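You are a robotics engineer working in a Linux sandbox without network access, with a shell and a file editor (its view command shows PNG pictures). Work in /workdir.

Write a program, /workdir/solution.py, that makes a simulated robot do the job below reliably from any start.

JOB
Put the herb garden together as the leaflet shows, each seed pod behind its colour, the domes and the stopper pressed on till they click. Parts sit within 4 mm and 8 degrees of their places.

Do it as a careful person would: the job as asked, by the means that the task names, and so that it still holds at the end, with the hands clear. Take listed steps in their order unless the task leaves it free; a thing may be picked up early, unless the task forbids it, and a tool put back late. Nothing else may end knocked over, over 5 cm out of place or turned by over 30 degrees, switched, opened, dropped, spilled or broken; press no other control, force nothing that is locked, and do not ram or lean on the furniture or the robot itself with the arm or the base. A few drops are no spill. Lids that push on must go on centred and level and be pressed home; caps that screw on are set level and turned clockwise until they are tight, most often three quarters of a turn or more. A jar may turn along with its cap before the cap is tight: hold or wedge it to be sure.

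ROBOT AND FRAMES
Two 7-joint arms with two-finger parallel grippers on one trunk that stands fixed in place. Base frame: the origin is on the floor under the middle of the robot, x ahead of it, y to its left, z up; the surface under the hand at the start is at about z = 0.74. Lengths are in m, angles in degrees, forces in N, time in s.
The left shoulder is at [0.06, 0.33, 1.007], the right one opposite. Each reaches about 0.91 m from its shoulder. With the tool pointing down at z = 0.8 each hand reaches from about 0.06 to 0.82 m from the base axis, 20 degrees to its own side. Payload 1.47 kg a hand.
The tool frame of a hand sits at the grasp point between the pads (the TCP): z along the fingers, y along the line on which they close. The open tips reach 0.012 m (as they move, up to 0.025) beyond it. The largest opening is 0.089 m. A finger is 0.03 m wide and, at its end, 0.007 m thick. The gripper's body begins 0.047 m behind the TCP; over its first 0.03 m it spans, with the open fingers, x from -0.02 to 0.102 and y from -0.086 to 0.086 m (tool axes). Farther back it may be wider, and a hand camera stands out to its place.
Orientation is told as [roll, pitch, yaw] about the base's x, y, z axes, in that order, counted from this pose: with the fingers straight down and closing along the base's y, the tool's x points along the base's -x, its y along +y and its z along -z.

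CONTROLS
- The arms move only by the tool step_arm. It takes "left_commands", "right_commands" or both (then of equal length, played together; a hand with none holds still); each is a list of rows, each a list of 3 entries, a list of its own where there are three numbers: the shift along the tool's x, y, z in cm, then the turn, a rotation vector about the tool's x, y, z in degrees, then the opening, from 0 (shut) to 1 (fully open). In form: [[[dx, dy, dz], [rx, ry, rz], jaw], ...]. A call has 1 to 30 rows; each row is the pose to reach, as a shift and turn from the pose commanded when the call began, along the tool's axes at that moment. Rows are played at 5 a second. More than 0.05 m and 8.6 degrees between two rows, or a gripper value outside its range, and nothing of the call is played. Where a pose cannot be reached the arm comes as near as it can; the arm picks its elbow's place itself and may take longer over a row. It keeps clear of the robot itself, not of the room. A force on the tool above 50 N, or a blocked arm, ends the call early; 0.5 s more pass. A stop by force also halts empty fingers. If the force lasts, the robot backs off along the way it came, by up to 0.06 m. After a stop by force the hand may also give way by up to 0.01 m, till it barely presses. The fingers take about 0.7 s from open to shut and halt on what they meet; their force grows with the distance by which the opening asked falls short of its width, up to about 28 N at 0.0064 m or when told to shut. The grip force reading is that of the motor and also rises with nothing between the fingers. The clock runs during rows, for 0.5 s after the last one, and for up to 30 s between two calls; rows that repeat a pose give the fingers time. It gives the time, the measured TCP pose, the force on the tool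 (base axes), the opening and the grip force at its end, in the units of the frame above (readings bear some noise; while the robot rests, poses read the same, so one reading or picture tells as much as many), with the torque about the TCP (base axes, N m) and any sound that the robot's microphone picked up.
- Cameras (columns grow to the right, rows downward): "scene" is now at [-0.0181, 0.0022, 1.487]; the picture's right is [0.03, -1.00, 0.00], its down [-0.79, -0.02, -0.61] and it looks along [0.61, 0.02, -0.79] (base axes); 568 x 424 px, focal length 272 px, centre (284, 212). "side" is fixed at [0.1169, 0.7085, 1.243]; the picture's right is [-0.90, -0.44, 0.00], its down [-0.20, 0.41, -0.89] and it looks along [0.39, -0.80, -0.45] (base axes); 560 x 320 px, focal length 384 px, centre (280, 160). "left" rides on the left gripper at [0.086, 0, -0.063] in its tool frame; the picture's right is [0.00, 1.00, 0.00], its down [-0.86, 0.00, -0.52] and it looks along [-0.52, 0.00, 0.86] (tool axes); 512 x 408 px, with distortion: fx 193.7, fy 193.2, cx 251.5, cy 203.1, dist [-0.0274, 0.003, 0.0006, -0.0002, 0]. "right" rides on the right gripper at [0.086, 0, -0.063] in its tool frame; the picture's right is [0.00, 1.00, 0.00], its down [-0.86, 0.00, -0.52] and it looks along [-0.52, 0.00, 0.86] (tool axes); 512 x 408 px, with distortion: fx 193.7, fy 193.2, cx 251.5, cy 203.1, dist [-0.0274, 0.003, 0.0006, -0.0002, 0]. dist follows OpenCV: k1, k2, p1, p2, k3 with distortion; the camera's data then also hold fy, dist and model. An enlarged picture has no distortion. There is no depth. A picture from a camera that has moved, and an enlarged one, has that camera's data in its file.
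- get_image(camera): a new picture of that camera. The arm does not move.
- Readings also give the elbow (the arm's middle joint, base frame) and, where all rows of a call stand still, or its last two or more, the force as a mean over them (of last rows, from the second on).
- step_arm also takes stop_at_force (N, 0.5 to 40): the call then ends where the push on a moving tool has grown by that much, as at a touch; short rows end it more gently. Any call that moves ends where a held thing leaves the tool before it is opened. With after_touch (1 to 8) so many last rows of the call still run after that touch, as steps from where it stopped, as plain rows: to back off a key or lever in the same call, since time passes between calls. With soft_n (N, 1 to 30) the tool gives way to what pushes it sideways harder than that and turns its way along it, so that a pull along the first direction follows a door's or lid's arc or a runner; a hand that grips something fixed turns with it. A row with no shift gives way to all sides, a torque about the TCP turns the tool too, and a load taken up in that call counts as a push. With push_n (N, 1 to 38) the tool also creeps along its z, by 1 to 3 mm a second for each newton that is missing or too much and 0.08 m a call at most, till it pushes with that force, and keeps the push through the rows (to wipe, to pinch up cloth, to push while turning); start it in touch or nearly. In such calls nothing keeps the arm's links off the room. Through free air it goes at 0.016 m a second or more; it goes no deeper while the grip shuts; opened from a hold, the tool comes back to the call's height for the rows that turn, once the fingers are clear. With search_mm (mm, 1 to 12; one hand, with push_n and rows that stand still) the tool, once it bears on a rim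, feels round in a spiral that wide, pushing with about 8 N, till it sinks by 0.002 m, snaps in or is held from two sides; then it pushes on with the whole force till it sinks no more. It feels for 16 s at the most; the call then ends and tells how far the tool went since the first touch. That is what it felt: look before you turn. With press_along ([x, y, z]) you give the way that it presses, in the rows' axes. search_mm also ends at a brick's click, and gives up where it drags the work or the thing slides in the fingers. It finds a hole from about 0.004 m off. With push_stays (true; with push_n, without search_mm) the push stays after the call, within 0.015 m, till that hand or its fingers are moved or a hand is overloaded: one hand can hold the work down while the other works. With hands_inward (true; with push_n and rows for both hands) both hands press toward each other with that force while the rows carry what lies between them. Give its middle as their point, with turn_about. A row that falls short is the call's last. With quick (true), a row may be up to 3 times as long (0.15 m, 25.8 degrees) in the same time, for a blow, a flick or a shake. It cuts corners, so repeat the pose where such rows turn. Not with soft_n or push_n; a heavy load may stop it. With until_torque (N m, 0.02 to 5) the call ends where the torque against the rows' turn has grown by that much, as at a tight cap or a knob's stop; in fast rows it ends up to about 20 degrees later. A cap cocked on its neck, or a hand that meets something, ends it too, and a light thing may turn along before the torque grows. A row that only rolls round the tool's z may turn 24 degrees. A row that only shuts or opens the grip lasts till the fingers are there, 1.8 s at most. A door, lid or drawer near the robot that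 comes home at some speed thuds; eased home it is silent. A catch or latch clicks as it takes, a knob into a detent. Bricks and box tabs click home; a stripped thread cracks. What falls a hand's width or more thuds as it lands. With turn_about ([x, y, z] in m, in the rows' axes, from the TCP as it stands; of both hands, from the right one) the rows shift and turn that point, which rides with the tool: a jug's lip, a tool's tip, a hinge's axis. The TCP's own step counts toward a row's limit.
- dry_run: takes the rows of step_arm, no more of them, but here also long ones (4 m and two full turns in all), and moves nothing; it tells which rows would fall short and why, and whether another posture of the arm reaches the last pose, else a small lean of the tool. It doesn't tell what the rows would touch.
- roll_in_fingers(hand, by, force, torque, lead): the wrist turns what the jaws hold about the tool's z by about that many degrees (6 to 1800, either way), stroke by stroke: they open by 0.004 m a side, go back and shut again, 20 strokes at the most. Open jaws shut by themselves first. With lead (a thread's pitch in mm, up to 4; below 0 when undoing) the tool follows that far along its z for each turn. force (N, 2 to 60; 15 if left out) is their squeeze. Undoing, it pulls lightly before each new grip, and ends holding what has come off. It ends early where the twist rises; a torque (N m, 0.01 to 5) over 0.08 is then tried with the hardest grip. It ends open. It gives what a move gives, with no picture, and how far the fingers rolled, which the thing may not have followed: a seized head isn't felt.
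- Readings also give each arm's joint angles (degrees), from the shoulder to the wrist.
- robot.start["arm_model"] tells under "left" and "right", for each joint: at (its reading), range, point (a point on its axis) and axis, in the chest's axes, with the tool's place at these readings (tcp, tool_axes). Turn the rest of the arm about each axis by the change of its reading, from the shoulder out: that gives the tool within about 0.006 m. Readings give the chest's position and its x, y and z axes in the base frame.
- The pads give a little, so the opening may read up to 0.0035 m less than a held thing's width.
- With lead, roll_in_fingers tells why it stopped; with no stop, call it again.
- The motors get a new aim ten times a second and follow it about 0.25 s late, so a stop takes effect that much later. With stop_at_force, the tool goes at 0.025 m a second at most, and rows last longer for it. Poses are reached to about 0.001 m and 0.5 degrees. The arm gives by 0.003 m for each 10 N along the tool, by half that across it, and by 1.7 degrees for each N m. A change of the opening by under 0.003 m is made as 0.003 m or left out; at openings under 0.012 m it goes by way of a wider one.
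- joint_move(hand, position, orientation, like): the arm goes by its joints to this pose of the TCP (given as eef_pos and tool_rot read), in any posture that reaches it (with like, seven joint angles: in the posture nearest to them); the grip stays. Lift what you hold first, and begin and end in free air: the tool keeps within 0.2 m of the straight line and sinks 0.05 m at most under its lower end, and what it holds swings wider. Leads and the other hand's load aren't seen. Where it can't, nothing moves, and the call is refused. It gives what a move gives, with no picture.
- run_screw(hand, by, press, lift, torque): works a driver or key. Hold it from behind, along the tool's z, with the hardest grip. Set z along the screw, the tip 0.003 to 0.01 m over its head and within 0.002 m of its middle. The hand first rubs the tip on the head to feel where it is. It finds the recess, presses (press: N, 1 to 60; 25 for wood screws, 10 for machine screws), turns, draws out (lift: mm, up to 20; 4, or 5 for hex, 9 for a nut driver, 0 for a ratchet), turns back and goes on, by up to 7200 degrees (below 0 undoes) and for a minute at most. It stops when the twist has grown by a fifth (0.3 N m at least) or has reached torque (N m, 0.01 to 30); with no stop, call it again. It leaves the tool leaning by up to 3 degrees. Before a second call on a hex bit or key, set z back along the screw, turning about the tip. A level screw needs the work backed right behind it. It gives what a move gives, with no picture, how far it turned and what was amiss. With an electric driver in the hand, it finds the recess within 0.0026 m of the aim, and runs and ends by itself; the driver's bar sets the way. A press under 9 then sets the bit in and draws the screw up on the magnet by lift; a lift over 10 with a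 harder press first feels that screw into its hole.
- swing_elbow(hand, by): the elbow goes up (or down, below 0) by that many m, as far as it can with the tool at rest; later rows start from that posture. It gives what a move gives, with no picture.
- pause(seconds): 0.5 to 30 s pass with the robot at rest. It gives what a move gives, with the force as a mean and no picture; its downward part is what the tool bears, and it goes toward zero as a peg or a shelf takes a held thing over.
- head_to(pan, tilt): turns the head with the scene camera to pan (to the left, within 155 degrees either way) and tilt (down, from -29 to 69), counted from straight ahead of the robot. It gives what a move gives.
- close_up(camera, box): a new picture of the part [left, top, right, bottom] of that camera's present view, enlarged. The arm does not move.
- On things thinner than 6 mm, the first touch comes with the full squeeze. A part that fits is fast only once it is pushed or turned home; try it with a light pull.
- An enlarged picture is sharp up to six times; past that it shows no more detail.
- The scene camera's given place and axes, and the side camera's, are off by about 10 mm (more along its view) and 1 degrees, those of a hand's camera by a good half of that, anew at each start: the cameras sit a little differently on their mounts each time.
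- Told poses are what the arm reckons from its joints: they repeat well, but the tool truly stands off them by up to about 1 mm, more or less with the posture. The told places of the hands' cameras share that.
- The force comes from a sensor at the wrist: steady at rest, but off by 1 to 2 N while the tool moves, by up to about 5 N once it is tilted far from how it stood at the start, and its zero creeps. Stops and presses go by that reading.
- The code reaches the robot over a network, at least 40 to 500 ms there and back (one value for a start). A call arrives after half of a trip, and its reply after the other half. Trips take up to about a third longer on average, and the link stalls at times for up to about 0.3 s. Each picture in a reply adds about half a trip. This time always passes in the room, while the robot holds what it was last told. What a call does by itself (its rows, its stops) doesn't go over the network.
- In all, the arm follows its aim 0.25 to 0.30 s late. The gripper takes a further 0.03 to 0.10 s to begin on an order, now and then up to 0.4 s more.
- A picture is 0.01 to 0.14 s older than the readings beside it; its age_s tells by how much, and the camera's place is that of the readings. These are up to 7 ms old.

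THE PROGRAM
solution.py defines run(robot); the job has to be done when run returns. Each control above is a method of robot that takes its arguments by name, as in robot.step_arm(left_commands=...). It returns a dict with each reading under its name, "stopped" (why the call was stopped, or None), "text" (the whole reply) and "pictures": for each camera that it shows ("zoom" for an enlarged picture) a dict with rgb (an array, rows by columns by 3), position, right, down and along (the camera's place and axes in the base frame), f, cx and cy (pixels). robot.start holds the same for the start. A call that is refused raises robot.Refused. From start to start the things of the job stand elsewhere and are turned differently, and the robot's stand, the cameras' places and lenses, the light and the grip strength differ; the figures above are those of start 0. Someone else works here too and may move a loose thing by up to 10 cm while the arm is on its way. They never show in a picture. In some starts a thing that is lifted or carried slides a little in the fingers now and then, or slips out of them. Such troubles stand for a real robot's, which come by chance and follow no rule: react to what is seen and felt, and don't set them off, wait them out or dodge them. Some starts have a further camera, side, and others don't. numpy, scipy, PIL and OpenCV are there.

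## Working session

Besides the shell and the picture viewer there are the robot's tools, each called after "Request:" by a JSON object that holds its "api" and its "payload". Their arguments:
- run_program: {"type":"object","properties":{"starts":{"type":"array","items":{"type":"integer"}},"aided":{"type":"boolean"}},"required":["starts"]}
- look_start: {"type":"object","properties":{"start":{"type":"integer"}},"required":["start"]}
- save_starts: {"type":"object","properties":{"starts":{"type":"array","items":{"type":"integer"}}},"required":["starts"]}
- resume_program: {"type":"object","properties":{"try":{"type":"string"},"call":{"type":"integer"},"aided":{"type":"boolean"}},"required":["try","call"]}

Start 0 reads:
time_s: 0.0
left_eef_pos: [0.3857, 0.068, 1.0635]
left_tool_rot: [0.1, 0.2, 0.2]
left_force: [0.0, 0.0, 0.0]
left_moment: [0.0, 0.0, 0.0]
left_grip_width: 0.0889
left_grip_force: 0.2
left_joint angles: [39.9, -11.8, -1.0, 113.5, -0.2, 78.4, -140.9]
left_elbow: [0.054, 0.3359, 1.305]
right_eef_pos: [0.4814, -0.3258, 1.0003]
right_tool_rot: [0.3, 0.1, -0.1]
right_force: [0.0, 0.0, 0.0]
right_moment: [0.0, 0.0, 0.0]
right_grip_width: 0.0889
right_grip_force: 0.1
right_joint angles: [75.6, -28.3, -64.1, 121.2, -26.0, 73.7, -157.6]
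right_elbow: [0.076, -0.457, 1.2762]
chest position: [0.0, 0.0001, 1.0072]
chest axes: [[1.0, -0.0004, 0.0], [0.0004, 1.0, 0.0], [0.0, 0.0, 1.0]]
head pan, tilt: [1.5, 52.4]
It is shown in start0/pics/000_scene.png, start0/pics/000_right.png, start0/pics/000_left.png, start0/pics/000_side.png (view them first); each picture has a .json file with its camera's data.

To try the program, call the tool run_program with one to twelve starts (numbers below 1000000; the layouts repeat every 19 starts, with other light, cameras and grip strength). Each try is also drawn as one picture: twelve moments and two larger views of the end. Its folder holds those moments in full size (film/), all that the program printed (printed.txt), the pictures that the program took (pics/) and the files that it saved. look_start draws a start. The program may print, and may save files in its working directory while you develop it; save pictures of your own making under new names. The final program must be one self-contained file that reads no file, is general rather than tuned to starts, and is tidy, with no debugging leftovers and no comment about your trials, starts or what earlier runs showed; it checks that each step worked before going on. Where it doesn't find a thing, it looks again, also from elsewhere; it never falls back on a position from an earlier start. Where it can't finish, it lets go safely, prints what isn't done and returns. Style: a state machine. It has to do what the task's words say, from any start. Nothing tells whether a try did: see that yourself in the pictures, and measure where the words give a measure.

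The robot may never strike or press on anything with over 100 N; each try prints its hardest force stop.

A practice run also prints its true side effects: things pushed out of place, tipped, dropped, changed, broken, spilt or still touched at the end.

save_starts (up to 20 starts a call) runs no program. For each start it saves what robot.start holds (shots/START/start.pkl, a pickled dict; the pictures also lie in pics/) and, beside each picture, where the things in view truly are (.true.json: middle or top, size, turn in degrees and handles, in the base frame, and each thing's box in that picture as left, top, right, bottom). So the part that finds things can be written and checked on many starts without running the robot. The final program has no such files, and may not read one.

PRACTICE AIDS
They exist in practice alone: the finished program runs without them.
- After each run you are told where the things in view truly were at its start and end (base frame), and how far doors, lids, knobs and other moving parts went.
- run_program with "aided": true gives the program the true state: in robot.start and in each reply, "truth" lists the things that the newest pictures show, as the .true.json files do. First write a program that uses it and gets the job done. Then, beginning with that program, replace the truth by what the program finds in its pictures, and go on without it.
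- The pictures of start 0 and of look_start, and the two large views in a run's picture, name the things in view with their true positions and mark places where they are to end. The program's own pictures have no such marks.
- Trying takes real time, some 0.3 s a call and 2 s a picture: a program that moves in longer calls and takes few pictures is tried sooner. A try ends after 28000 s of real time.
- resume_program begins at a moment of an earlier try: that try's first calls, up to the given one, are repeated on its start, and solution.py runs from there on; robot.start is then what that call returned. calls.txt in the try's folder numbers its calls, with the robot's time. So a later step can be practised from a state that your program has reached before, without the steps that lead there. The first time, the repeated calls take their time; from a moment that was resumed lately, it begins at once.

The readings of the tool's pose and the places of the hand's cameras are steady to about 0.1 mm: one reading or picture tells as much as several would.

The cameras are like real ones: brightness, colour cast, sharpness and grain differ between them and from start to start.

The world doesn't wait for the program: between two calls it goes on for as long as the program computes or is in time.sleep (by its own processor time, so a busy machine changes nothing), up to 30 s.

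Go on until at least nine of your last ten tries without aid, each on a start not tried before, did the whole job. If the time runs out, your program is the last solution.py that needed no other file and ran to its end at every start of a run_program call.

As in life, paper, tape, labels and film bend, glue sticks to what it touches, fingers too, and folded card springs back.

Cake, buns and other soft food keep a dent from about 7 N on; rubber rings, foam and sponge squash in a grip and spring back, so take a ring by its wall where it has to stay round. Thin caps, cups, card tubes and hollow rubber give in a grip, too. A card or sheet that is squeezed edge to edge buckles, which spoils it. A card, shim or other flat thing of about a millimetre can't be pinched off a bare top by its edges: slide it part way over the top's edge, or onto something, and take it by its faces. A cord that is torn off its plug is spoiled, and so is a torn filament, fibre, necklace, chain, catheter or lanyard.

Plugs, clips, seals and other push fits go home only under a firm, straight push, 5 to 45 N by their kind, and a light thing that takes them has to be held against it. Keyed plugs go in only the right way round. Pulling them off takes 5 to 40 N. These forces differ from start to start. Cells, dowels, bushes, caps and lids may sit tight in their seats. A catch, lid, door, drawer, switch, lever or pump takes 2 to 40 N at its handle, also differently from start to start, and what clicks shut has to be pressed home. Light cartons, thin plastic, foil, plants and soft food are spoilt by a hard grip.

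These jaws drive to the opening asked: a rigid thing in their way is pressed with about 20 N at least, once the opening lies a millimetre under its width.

```bash
cd /workdir; ls -laR . | head -60; for f in start0/pics/*.json; do echo $f; cat $f; echo; done; nproc; free -g; python3 -V; pip list 2>/dev/null
```

```text
.:
total 16
drwxr-xr-x  4 agent agent 4096 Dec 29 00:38 .
drwxr-xr-x 22 root  root  4096 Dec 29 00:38 ..
drwxr-xr-x  2 agent agent 4096 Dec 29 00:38 pics
drwxr-xr-x  3 agent agent 4096 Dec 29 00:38 start0

./pics:
total 8
drwxr-xr-x 2 agent agent 4096 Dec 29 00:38 .
drwxr-xr-x 4 agent agent 4096 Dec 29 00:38 ..

./start0:
total 12
drwxr-xr-x 3 agent agent 4096 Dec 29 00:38 .
drwxr-xr-x 4 agent agent 4096 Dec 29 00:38 ..
drwxr-xr-x 2 agent agent 4096 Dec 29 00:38 pics

./start0/pics:
total 1316
drwxr-xr-x 2 agent agent   4096 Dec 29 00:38 .
drwxr-xr-x 3 agent agent   4096 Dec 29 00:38 ..
-rw-r--r-- 1 agent agent    272 Jan  1  1970 000_left.json
-rw-r--r-- 1 agent agent 306116 Jan  1  1970 000_left.png
-rw-r--r-- 1 agent agent    272 Jan  1  1970 000_right.json
-rw-r--r-- 1 agent agent 280526 Jan  1  1970 000_right.png
-rw-r--r-- 1 agent agent    198 Jan  1  1970 000_scene.json
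-rw-r--r-- 1 agent agent 399608 Jan  1  1970 000_scene.png
-rw-r--r-- 1 agent agent    195 Jan  1  1970 000_side.json
-rw-r--r-- 1 agent agent 330940 Jan  1  1970 000_side.png
start0/pics/000_left.json
{"position": [0.2991, 0.0676, 1.1275], "right": [-0.0033, 1.0, 0.001], "down": [0.8575, 0.0023, 0.5145], "along": [0.5145, 0.0026, -0.8575], "f": 193.7, "cx": 251.5, "cy": 203.1, "fy": 193.2, "dist": [-0.0274, 0.003, 0.0006, -0.0002, 0], "model": "radial", "age_s": 0.026}
start0/pics/000_right.json
{"position": [0.3948, -0.3264, 1.0644], "right": [0.0012, 1.0, 0.0055], "down": [0.857, -0.0039, 0.5154], "along": [0.5154, 0.004, -0.8569], "f": 193.7, "cx": 251.5, "cy": 203.1, "fy": 193.2, "dist": [-0.0274, 0.003, 0.0006, -0.0002, 0], "model": "radial", "age_s": 0.044}
start0/pics/000_scene.json
{"position": [-0.0181, 0.0022, 1.487], "right": [0.0254, -0.9997, 0.0], "down": [-0.7921, -0.0201, -0.6101], "along": [0.6099, 0.0155, -0.7923], "f": 272.4, "cx": 284.0, "cy": 212.0, "age_s": 0.029}
start0/pics/000_side.json
{"position": [0.1169, 0.7085, 1.243], "right": [-0.8995, -0.437, 0.0], "down": [-0.1972, 0.4059, -0.8924], "along": [0.39, -0.8027, -0.4512], "f": 384.0, "cx": 280.0, "cy": 160.0, "age_s": 0.072}
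2
               total        used        free      shared  buff/cache   available
Mem:               3           0           3           0           0           3
Swap:              0           0           0
Python 3.13.15
```

View /workdir/start0/pics/000_scene.png

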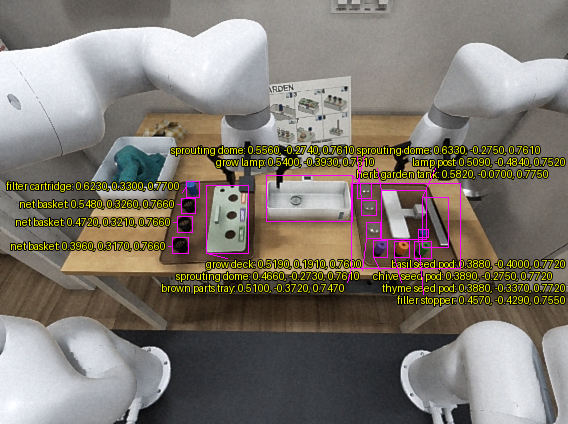

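View /workdir/start0/pics/000_right.png

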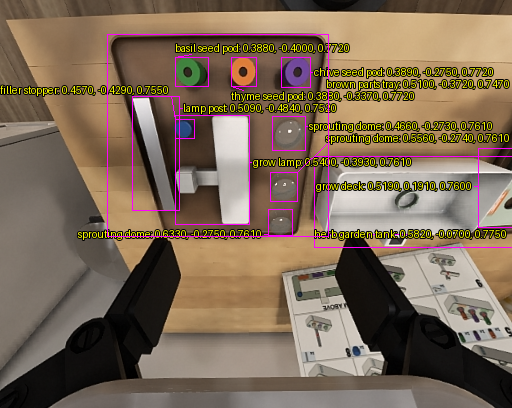

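View /workdir/start0/pics/000_left.png

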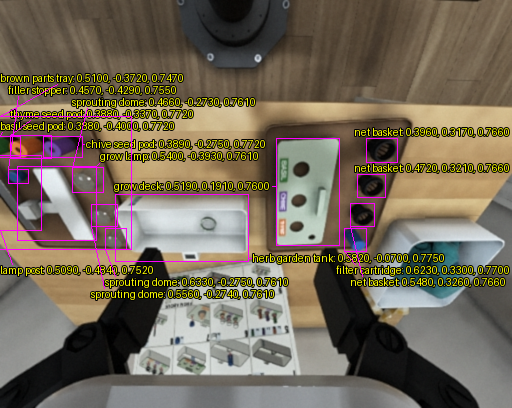

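View /workdir/start0/pics/000_side.png

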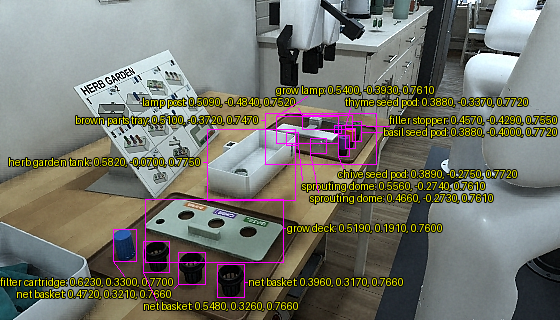

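Request:
{"api": "save_starts", "payload": {"starts": [0,1,2,3,4,5,6,7,8,9,10,11,12,13,14,15,16,17,18]}}

```text
shots/0: start.pkl, pics/000_scene.true.json, pics/000_right.true.json, pics/000_left.true.json, pics/000_side.true.json
shots/1: start.pkl, pics/000_scene.true.json, pics/000_right.true.json, pics/000_left.true.json, pics/000_side.true.json
shots/2: start.pkl, pics/000_scene.true.json, pics/000_right.true.json, pics/000_left.true.json, pics/000_side.true.json
shots/3: start.pkl, pics/000_scene.true.json, pics/000_right.true.json, pics/000_left.true.json, pics/000_side.true.json
shots/4: start.pkl, pics/000_scene.true.json, pics/000_right.true.json, pics/000_left.true.json, pics/000_side.true.json
shots/5: start.pkl, pics/000_scene.true.json, pics/000_right.true.json, pics/000_left.true.json, pics/000_side.true.json
shots/6: start.pkl, pics/000_scene.true.json, pics/000_right.true.json, pics/000_left.true.json, pics/000_side.true.json
shots/7: start.pkl, pics/000_scene.true.json, pics/000_right.true.json, pics/000_left.true.json, pics/000_side.true.json
shots/8: start.pkl, pics/000_scene.true.json, pics/000_right.true.json, pics/000_left.true.json, pics/000_side.true.json
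shots/9: start.pkl, pics/000_scene.true.json, pics/000_right.true.json, pics/000_left.true.json, pics/000_side.true.json
shots/10: start.pkl, pics/000_scene.true.json, pics/000_right.true.json, pics/000_left.true.json, pics/000_side.true.json
shots/11: start.pkl, pics/000_scene.true.json, pics/000_right.true.json, pics/000_left.true.json, pics/000_side.true.json
shots/12: start.pkl, pics/000_scene.true.json, pics/000_right.true.json, pics/000_left.true.json, pics/000_side.true.json
shots/13: start.pkl, pics/000_scene.true.json, pics/000_right.true.json, pics/000_left.true.json, pics/000_side.true.json
shots/14: start.pkl, pics/000_scene.true.json, pics/000_right.true.json, pics/000_left.true.json, pics/000_side.true.json
shots/15: start.pkl, pics/000_scene.true.json, pics/000_right.true.json, pics/000_left.true.json, pics/000_side.true.json
shots/16: start.pkl, pics/000_scene.true.json, pics/000_right.true.json, pics/000_left.true.json, pics/000_side.true.json
shots/17: start.pkl, pics/000_scene.true.json, pics/000_right.true.json, pics/000_left.true.json, pics/000_side.true.json
shots/18: start.pkl, pics/000_scene.true.json, pics/000_right.true.json, pics/000_left.true.json, pics/000_side.true.json
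```

```bash
cd /workdir; cat > solution.py <<'E'
import numpy as np, cv2
def run(robot):
    print({k:(v if k not in('pictures',) else list(v)) for k,v in robot.start.items()})
    r=robot.close_up(camera='scene',box=[255,60,365,160])
    print(r['text'])
    print({k:v for k,v in r['pictures']['zoom'].items() if k!='rgb'}, r['pictures']['zoom']['rgb'].shape)
    r=robot.close_up(camera='side',box=[70,40,230,200])
    r=robot.close_up(camera='scene',box=[160,160,270,270])
    r=robot.close_up(camera='scene',box=[255,160,365,240])
    r=robot.close_up(camera='scene',box=[350,170,470,280])
    r=robot.close_up(camera='right',box=[110,30,330,240])
    r=robot.close_up(camera='right',box=[270,235,440,380])
    r=robot.close_up(camera='left',box=[130,255,310,380])
    r=robot.close_up(camera='left',box=[260,120,410,260])
    r=robot.close_up(camera='left',box=[110,170,260,280])
E
```

```text
(no output)
```

Request:
{"api": "run_program", "payload": {"starts": [0], "aided": true}}

```text
start 0: the program ran to its end; ended at 2 s after 10 calls; force stops 0; side effects: none; picture: runs/002_start0/film.png
truly, at the start (base frame, m): herb garden tank middle [0.582, -0.07, 0.775], turned -90.0 degrees; filter cartridge middle [0.623, 0.33, 0.77], turned -87.0 degrees; grow deck middle [0.519, 0.191, 0.76], turned 3.0 degrees; net basket middle [0.396, 0.317, 0.766], turned -87.0 degrees; basil seed pod middle [0.388, -0.4, 0.772], turned -91.0 degrees; net basket middle [0.472, 0.321, 0.766], turned -87.0 degrees; chive seed pod middle [0.389, -0.275, 0.772], turned -91.0 degrees; net basket middle [0.548, 0.326, 0.766], turned -87.0 degrees; thyme seed pod middle [0.388, -0.337, 0.772], turned -91.0 degrees; lamp post middle [0.509, -0.484, 0.752],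 turned -91.0 degrees; grow lamp middle [0.54, -0.393, 0.761], turned 179.0 degrees; sprouting dome middle [0.633, -0.275, 0.761], turned -91.0 degrees; sprouting dome middle [0.556, -0.274, 0.761], turned -91.0 degrees; sprouting dome middle [0.466, -0.273, 0.761], turned -91.0 degrees; filler stopper middle [0.457, -0.429, 0.755], turned -91.0 degrees; brown parts tray middle [0.51, -0.372, 0.747], turned -91.0 degrees
truly, at the end (base frame, m): herb garden tank middle [0.582, -0.07, 0.775], turned -90.0 degrees; filter cartridge middle [0.623, 0.33, 0.77], turned -87.0 degrees; grow deck middle [0.519, 0.191, 0.76], turned 3.0 degrees; net basket middle [0.396, 0.317, 0.766], turned -87.0 degrees; basil seed pod middle [0.388, -0.4, 0.772], turned -91.0 degrees; net basket middle [0.472, 0.321, 0.766], turned -87.0 degrees; chive seed pod middle [0.389, -0.275, 0.772], turned -91.0 degrees; net basket middle [0.548, 0.326, 0.766], turned -87.0 degrees; thyme seed pod middle [0.388, -0.337, 0.772], turned -91.0 degrees; lamp post middle [0.509, -0.484, 0.752], turned -91.0 degrees; grow lamp middle [0.54, -0.393, 0.761], turned 179.0 degrees; sprouting dome middle [0.633, -0.275, 0.761], turned -91.0 degrees; sprouting dome middle [0.556, -0.274, 0.761], turned -91.0 degrees; sprouting dome middle [0.466, -0.273, 0.761], turned -91.0 degrees; filler stopper middle [0.457, -0.429, 0.755], turned -91.0 degrees; brown parts tray middle [0.51, -0.372, 0.747], turned -91.0 degrees
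, 'yaw': -91.0, 'tilt': 0, 'foot_top_z': [0.744, 0.778]}, {'name': 'sprouting dome', 'centre': [0.556, -0.274, 0.761], 'size': [0.044, 0.044, 0.034], 'yaw': -91.0, 'tilt': 0, 'foot_top_z': [0.744, 0.778]}, {'name': 'sprouting dome', 'centre': [0.466, -0.273, 0.761], 'size': [0.044, 0.044, 0.034], 'yaw': -91.0, 'tilt': 0, 'foot_top_z': [0.744, 0.778]}, {'name': 'filler stopper', 'centre': [0.457, -0.429, 0.755], 'size': [0.025, 0.025, 0.022], 'yaw': -91.0, 'tilt': 0, 'foot_top_z': [0.744, 0.765]}, {'name': 'brown parts tray', 'centre': [0.51, -0.372, 0.747], 'size': [0.28, 0.33, 0.014], 'yaw': -91.0, 'tilt': 0, 'foot_top_z': [0.74, 0.754]}], 'pictures': ['scene', 'right', 'left', 'side'], 'arm_model': {'left': {'at': [39.9, -11.77, -0.98, 113.54, -0.15, 78.38, -140.85], 'range': [[-175.0, 175.0], [-116.0, 118.0], [-175.0, 175.0], [-3.0, 181.0], [-175.0, 175.0], [-95.0, 178.0], [-175.0, 175.0]], 'point': [[0.06, 0.33, 0.0], [0.06, 0.33, 0.0], [0.0142, 0.3683, 0.2868], [0.0542, 0.336, 0.2975], [0.3273, 0.1154, 0.3035], [0.3273, 0.1154, 0.3035], [0.3861, 0.0677, 0.2063]], 'axis': [[0.0, 0.0, -1.0], [0.6415, 0.7671, 0.0], [0.1564, -0.1308, -0.979], [0.6285, 0.7778, -0.0035], [-0.761, 0.6158, 0.2042], [0.6289, 0.7775, -0.0009], [0.0027, -0.0011, 1.0]], 'slides': [False, False, False, False, False, False, False], 'tcp': [0.3857, 0.0679, 0.0565], 'tool_axes': [[-1.0, -0.003, 0.0027], [-0.003, 1.0, 0.0011], [-0.0027, 0.0011, -1.0]]}, 'right': {'at': [75.62, -28.26, -64.09, 121.21, -25.97, 73.74, -157.64], 'range': [[-175.0, 175.0], [-116.0, 118.0], [-175.0, 175.0], [-3.0, 181.0], [-175.0, 175.0], [-95.0, 178.0], [-175.0, 175.0]], 'point': [[0.06, -0.33, 0.0], [0.06, -0.33, 0.0], [0.0255, -0.4644, 0.2581], [0.0763, -0.4565, 0.2689], [0.4114, -0.3558, 0.2399], [0.4114, -0.3558, 0.2399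], [0.4816, -0.3264, 0.143]], 'axis': [[0.0, 0.0, 1.0], [-0.9686, 0.2484, 0.0], [-0.1176, -0.4586, 0.8808], [-0.2265, 0.876, 0.4258], [0.8879, 0.3654, -0.2795], [-0.379, 0.9254, 0.0059], [-0.0018, 0.0057, -1.0]], 'slides': [False, False, False, False, False, False, False], 'tcp': [0.4813, -0.3256, -0.0068], 'tool_axes': [[-1.0, 0.0015, 0.0018], [0.0015, 1.0, 0.0057], [-0.0018, 0.0057, -1.0]]}}}
4.24 times; it has an f, cx and cy of its own
{'position': array([-0.0181,  0.0022,  1.487 ]), 'right': array([ 0.0258, -0.9997,  0.    ]), 'down': array([-0.7921, -0.0205, -0.6101]), 'along': array([ 0.6099,  0.0158, -0.7923]), 'f': 1155.0, 'cx': 173.8, 'cy': 644.5, 'age_s': 0.052} (424, 568, 3)
```

```bash
cd /workdir; ls -R runs | head -80; cat runs/002_start0/printed.txt | head -c 7000; echo; cat runs/002_start0/calls.txt; cat shots/0/pics/000_scene.true.json
```

```text
runs:
002_start0

runs/002_start0:
calls.txt
film
film.png
pics
printed.txt
solution.py

runs/002_start0/film:
00_0s.png
01_0s.png
02_0s.png
03_0s.png
04_0s.png
05_0s.png
06_2s.png
07_2s.png
08_2s.png
09_2s.png
10_2s.png
11_2s.png

runs/002_start0/pics:
000_left.json
000_left.png
000_right.json
000_right.png
000_scene.json
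000_scene.png
000_side.json
000_side.png
001_zoom.json
001_zoom.png
002_zoom.json
002_zoom.png
003_zoom.json
003_zoom.png
004_zoom.json
004_zoom.png
005_zoom.json
005_zoom.png
006_zoom.json
006_zoom.png
007_zoom.json
007_zoom.png
008_zoom.json
008_zoom.png
009_zoom.json
009_zoom.png
010_zoom.json
010_zoom.png
{'stopped': None, 'text': 'time_s: 0.0\nleft_eef_pos: [0.3857, 0.068, 1.0635]\nleft_tool_rot: [0.1, 0.2, 0.2]\nleft_force: [0.0, 0.0, 0.0]\nleft_moment: [0.0, 0.0, 0.0]\nleft_grip_width: 0.0889\nleft_grip_force: 0.2\nleft_joint angles: [39.9, -11.8, -1.0, 113.5, -0.2, 78.4, -140.9]\nleft_elbow: [0.054, 0.3359, 1.305]\nright_eef_pos: [0.4814, -0.3258, 1.0003]\nright_tool_rot: [0.3, 0.1, -0.1]\nright_force: [0.0, 0.0, 0.0]\nright_moment: [0.0, 0.0, 0.0]\nright_grip_width: 0.0889\nright_grip_force: 0.1\nright_joint angles: [75.6, -28.3, -64.1, 121.2, -26.0, 73.7, -157.6]\nright_elbow: [0.076, -0.457, 1.2762]\nchest position: [0.0, 0.0001, 1.0072]\nchest axes: [[1.0, -0.0004, 0.0], [0.0004, 1.0, 0.0], [0.0, 0.0, 1.0]]\nhead pan, tilt: [1.5, 52.4]', 'time_s': 0.0, 'left_eef_pos': [0.3857, 0.068, 1.0635], 'left_tool_rot': [0.1, 0.2, 0.2], 'left_force': [0.0, 0.0, 0.0], 'left_moment': [0.0, 0.0, 0.0], 'left_grip_width': 0.0889, 'left_grip_force': 0.2, 'left_joint angles': [39.9, -11.8, -1.0, 113.5, -0.2, 78.4, -140.9], 'left_elbow': [0.054, 0.3359, 1.305], 'right_eef_pos': [0.4814, -0.3258, 1.0003], 'right_tool_rot': [0.3, 0.1, -0.1], 'right_force': [0.0, 0.0, 0.0], 'right_moment': [0.0, 0.0, 0.0], 'right_grip_width': 0.0889, 'right_grip_force': 0.1, 'right_joint angles': [75.6, -28.3, -64.1, 121.2, -26.0, 73.7, -157.6], 'right_elbow': [0.076, -0.457, 1.2762], 'chest position': [0.0, 0.0001, 1.0072], 'chest axes': [[1.0, -0.0004, 0.0], [0.0004, 1.0, 0.0], [0.0, 0.0, 1.0]],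 'head pan, tilt': [1.5, 52.4], 'truth': [{'name': 'herb garden tank', 'centre': [0.582, -0.07, 0.775], 'size': [0.27, 0.147, 0.07], 'yaw': -90.0, 'tilt': 0, 'foot_top_z': [0.74, 0.81]}, {'name': 'filter cartridge', 'centre': [0.623, 0.33, 0.77], 'size': [0.032, 0.032, 0.052], 'yaw': -87.0, 'tilt': 0, 'foot_top_z': [0.744, 0.796]}, {'name': 'grow deck', 'centre': [0.519, 0.191, 0.76], 'size': [0.27, 0.118, 0.032], 'yaw': 3.0, 'tilt': 0, 'foot_top_z': [0.744, 0.776]}, {'name': 'net basket', 'centre': [0.396, 0.317, 0.766], 'size': [0.045, 0.045, 0.044], 'yaw': -87.0, 'tilt': 0, 'foot_top_z': [0.744, 0.788]}, {'name': 'basil seed pod', 'centre': [0.388, -0.4, 0.772], 'size': [0.028, 0.028, 0.056], 'yaw': -91.0, 'tilt': 0, 'foot_top_z': [0.744, 0.8]}, {'name': 'net basket', 'centre': [0.472, 0.321, 0.766], 'size': [0.045, 0.045, 0.044], 'yaw': -87.0, 'tilt': 0, 'foot_top_z': [0.744, 0.788]}, {'name': 'chive seed pod', 'centre': [0.389, -0.275, 0.772], 'size': [0.028, 0.028, 0.056], 'yaw': -91.0, 'tilt': 0, 'foot_top_z': [0.744, 0.8]}, {'name': 'net basket', 'centre': [0.548, 0.326, 0.766], 'size': [0.045, 0.045, 0.044], 'yaw': -87.0, 'tilt': 0, 'foot_top_z': [0.744, 0.788]}, {'name': 'thyme seed pod', 'centre': [0.388, -0.337, 0.772], 'size': [0.028, 0.028, 0.056], 'yaw': -91.0, 'tilt': 0, 'foot_top_z': [0.744, 0.8]}, {'name': 'lamp post', 'centre': [0.509, -0.484, 0.752], 'size': [0.024, 0.016, 0.19], 'yaw': -91.0, 'tilt': 90, 'foot_top_z': [0.744, 0.76]}, {'name': 'grow lamp', 'centre': [0.54, -0.393, 0.761], 'size': [0.2, 0.118, 0.034], 'yaw': 179.0, 'tilt': 0, 'foot_top_z': [0.744, 0.778]}, {'name': 'sprouting dome', 'centre': [0.633, -0.275, 0.761], 'size': [0.044, 0.044, 0.034], 'yaw': -91.0, 'tilt': 0, 'foot_top_z': [0.744, 0.778]}, {'name': 'sprouting dome', 'centre':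 [0.556, -0.274, 0.761], 'size': [0.044, 0.044, 0.034], 'yaw': -91.0, 'tilt': 0, 'foot_top_z': [0.744, 0.778]}, {'name': 'sprouting dome', 'centre': [0.466, -0.273, 0.761], 'size': [0.044, 0.044, 0.034], 'yaw': -91.0, 'tilt': 0, 'foot_top_z': [0.744, 0.778]}, {'name': 'filler stopper', 'centre': [0.457, -0.429, 0.755], 'size': [0.025, 0.025, 0.022], 'yaw': -91.0, 'tilt': 0, 'foot_top_z': [0.744, 0.765]}, {'name': 'brown parts tray', 'centre': [0.51, -0.372, 0.747], 'size': [0.28, 0.33, 0.014], 'yaw': -91.0, 'tilt': 0, 'foot_top_z': [0.74, 0.754]}], 'pictures': ['scene', 'right', 'left', 'side'], 'arm_model': {'left': {'at': [39.9, -11.77, -0.98, 113.54, -0.15, 78.38, -140.85], 'range': [[-175.0, 175.0], [-116.0, 118.0], [-175.0, 175.0], [-3.0, 181.0], [-175.0, 175.0], [-95.0, 178.0], [-175.0, 175.0]], 'point': [[0.06, 0.33, 0.0], [0.06, 0.33, 0.0], [0.0142, 0.3683, 0.2868], [0.0542, 0.336, 0.2975], [0.3273, 0.1154, 0.3035], [0.3273, 0.1154, 0.3035], [0.3861, 0.0677, 0.2063]], 'axis': [[0.0, 0.0, -1.0], [0.6415, 0.7671, 0.0], [0.1564, -0.1308, -0.979], [0.6285, 0.7778, -0.0035], [-0.761, 0.6158, 0.2042], [0.6289, 0.7775, -0.0009], [0.0027, -0.0011, 1.0]], 'slides': [False, False, False, False, False, False, False], 'tcp': [0.3857, 0.0679, 0.0565], 'tool_axes': [[-1.0, -0.003, 0.0027], [-0.003, 1.0, 0.0011], [-0.0027, 0.0011, -1.0]]}, 'right': {'at': [75.62, -28.26, -64.09, 121.21, -25.97, 73.74, -157.64], 'range': [[-175.0, 175.0], [-116.0, 118.0], [-175.0, 175.0], [-3.0, 181.0], [-175.0, 175.0], [-95.0, 178.0], [-175.0, 175.0]], 'point': [[0.06, -0.33, 0.0], [0.06, -0.33, 0.0], [0.0255, -0.4644, 0.2581], [0.0763, -0.4565, 0.2689], [0.4114, -0.3558, 0.2399], [0.4114, -0.3558, 0.2399], [0.4816, -0.3264, 0.143]], 'axis': [[0.0, 0.0, 1.0], [-0.9686, 0.2484, 0.0], [-0.1176, -0.4586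, 0.8808], [-0.2265, 0.876, 0.4258], [0.8879, 0.3654, -0.2795], [-0.379, 0.9254, 0.0059], [-0.0018, 0.0057, -1.0]], 'slides': [False, False, False, False, False, False, False], 'tcp': [0.4813, -0.3256, -0.0068], 'tool_axes': [[-1.0, 0.0015, 0.0018], [0.0015, 1.0, 0.0057], [-0.0018, 0.0057, -1.0]]}}}
4.24 times; it has an f, cx and cy of its own
{'position': array([-0.0181,  0.0022,  1.487 ]), 'right': array([ 0.0258, -0.9997,  0.    ]), 'down': array([-0.7921, -0.0205, -0.6101]), 'along': array([ 0.6099,  0.0158, -0.7923]), 'f': 1155.0, 'cx': 173.8, 'cy': 644.5, 'age_s': 0.052} (424, 568, 3)

1 0.1 s close_up
2 0.3 s close_up
3 0.4 s close_up
4 0.6 s close_up
5 0.8 s close_up
6 0.9 s close_up
7 1.1 s close_up
8 1.2 s close_up
9 1.4 s close_up
10 1.6 s close_up
{"time_s": 0.0, "things": [{"name": "herb garden tank", "centre": [0.582, -0.07, 0.775], "size": [0.27, 0.147, 0.07], "yaw": -90.0, "tilt": 0, "foot_top_z": [0.74, 0.81], "box": [266, 175, 352, 221]}, {"name": "filter cartridge", "centre": [0.623, 0.33, 0.77], "size": [0.032, 0.032, 0.052], "yaw": -87.0, "tilt": 0, "foot_top_z": [0.744, 0.796], "box": [186, 181, 199, 197]}, {"name": "grow deck", "centre": [0.519, 0.191, 0.76], "size": [0.27, 0.118, 0.032], "yaw": 3.0, "tilt": 0, "foot_top_z": [0.744, 0.776], "box": [206, 185, 248, 253]}, {"name": "net basket", "centre": [0.396, 0.317, 0.766], "size": [0.045, 0.045, 0.044], "yaw": -87.0, "tilt": 0, "foot_top_z": [0.744, 0.788], "box": [172, 237, 188, 253]}, {"name": "basil seed pod", "centre": [0.388, -0.4, 0.772], "size": [0.028, 0.028, 0.056], "yaw": -91.0, "tilt": 0, "foot_top_z": [0.744, 0.8], "box": [414, 241, 431, 258]}, {"name": "net basket", "centre": [0.472, 0.321, 0.766], "size": [0.045, 0.045, 0.044], "yaw": -87.0, "tilt": 0, "foot_top_z": [0.744, 0.788],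 "box": [177, 216, 192, 232]}, {"name": "chive seed pod", "centre": [0.389, -0.275, 0.772], "size": [0.028, 0.028, 0.056], "yaw": -91.0, "tilt": 0, "foot_top_z": [0.744, 0.8], "box": [373, 240, 387, 257]}, {"name": "net basket", "centre": [0.548, 0.326, 0.766], "size": [0.045, 0.045, 0.044], "yaw": -87.0, "tilt": 0, "foot_top_z": [0.744, 0.788], "box": [181, 198, 195, 213]}, {"name": "thyme seed pod", "centre": [0.388, -0.337, 0.772], "size": [0.028, 0.028, 0.056], "yaw": -91.0, "tilt": 0, "foot_top_z": [0.744, 0.8], "box": [394, 241, 409, 257]}, {"name": "lamp post", "centre": [0.509, -0.484, 0.752], "size": [0.024, 0.016, 0.19], "yaw": -91.0, "tilt": 90, "foot_top_z": [0.744, 0.76], "box": [422, 197, 448, 247]}, {"name": "grow lamp", "centre": [0.54, -0.393, 0.761], "size": [0.2, 0.118, 0.034], "yaw": 179.0, "tilt": 0, "foot_top_z": [0.744, 0.778], "box": [381, 190, 426, 239]}, {"name": "sprouting dome", "centre": [0.633, -0.275, 0.761], "size": [0.044, 0.044, 0.034], "yaw": -91.0, "tilt": 0, "foot_top_z": [0.744, 0.778], "box": [357, 183, 371, 198]}, {"name": "sprouting dome", "centre": [0.556, -0.274, 0.761], "size": [0.044, 0.044, 0.034], "yaw": -91.0, "tilt": 0, "foot_top_z": [0.744, 0.778], "box": [361, 200, 376, 215]}, {"name": "sprouting dome", "centre": [0.466, -0.273, 0.761], "size": [0.044, 0.044, 0.034], "yaw": -91.0, "tilt": 0, "foot_top_z": [0.744, 0.778], "box": [366, 222, 380, 238]}, {"name": "filler stopper", "centre": [0.457, -0.429, 0.755], "size": [0.025, 0.025, 0.022], "yaw": -91.0, "tilt": 0, "foot_top_z": [0.744, 0.765], "box": [418, 229, 428, 237]}, {"name": "brown parts tray", "centre": [0.51, -0.372, 0.747], "size": [0.28, 0.33, 0.014], "yaw": -91.0, "tilt": 0, "foot_top_z": [0.74, 0.754], "box": [351, 183, 460, 268]}]}
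```

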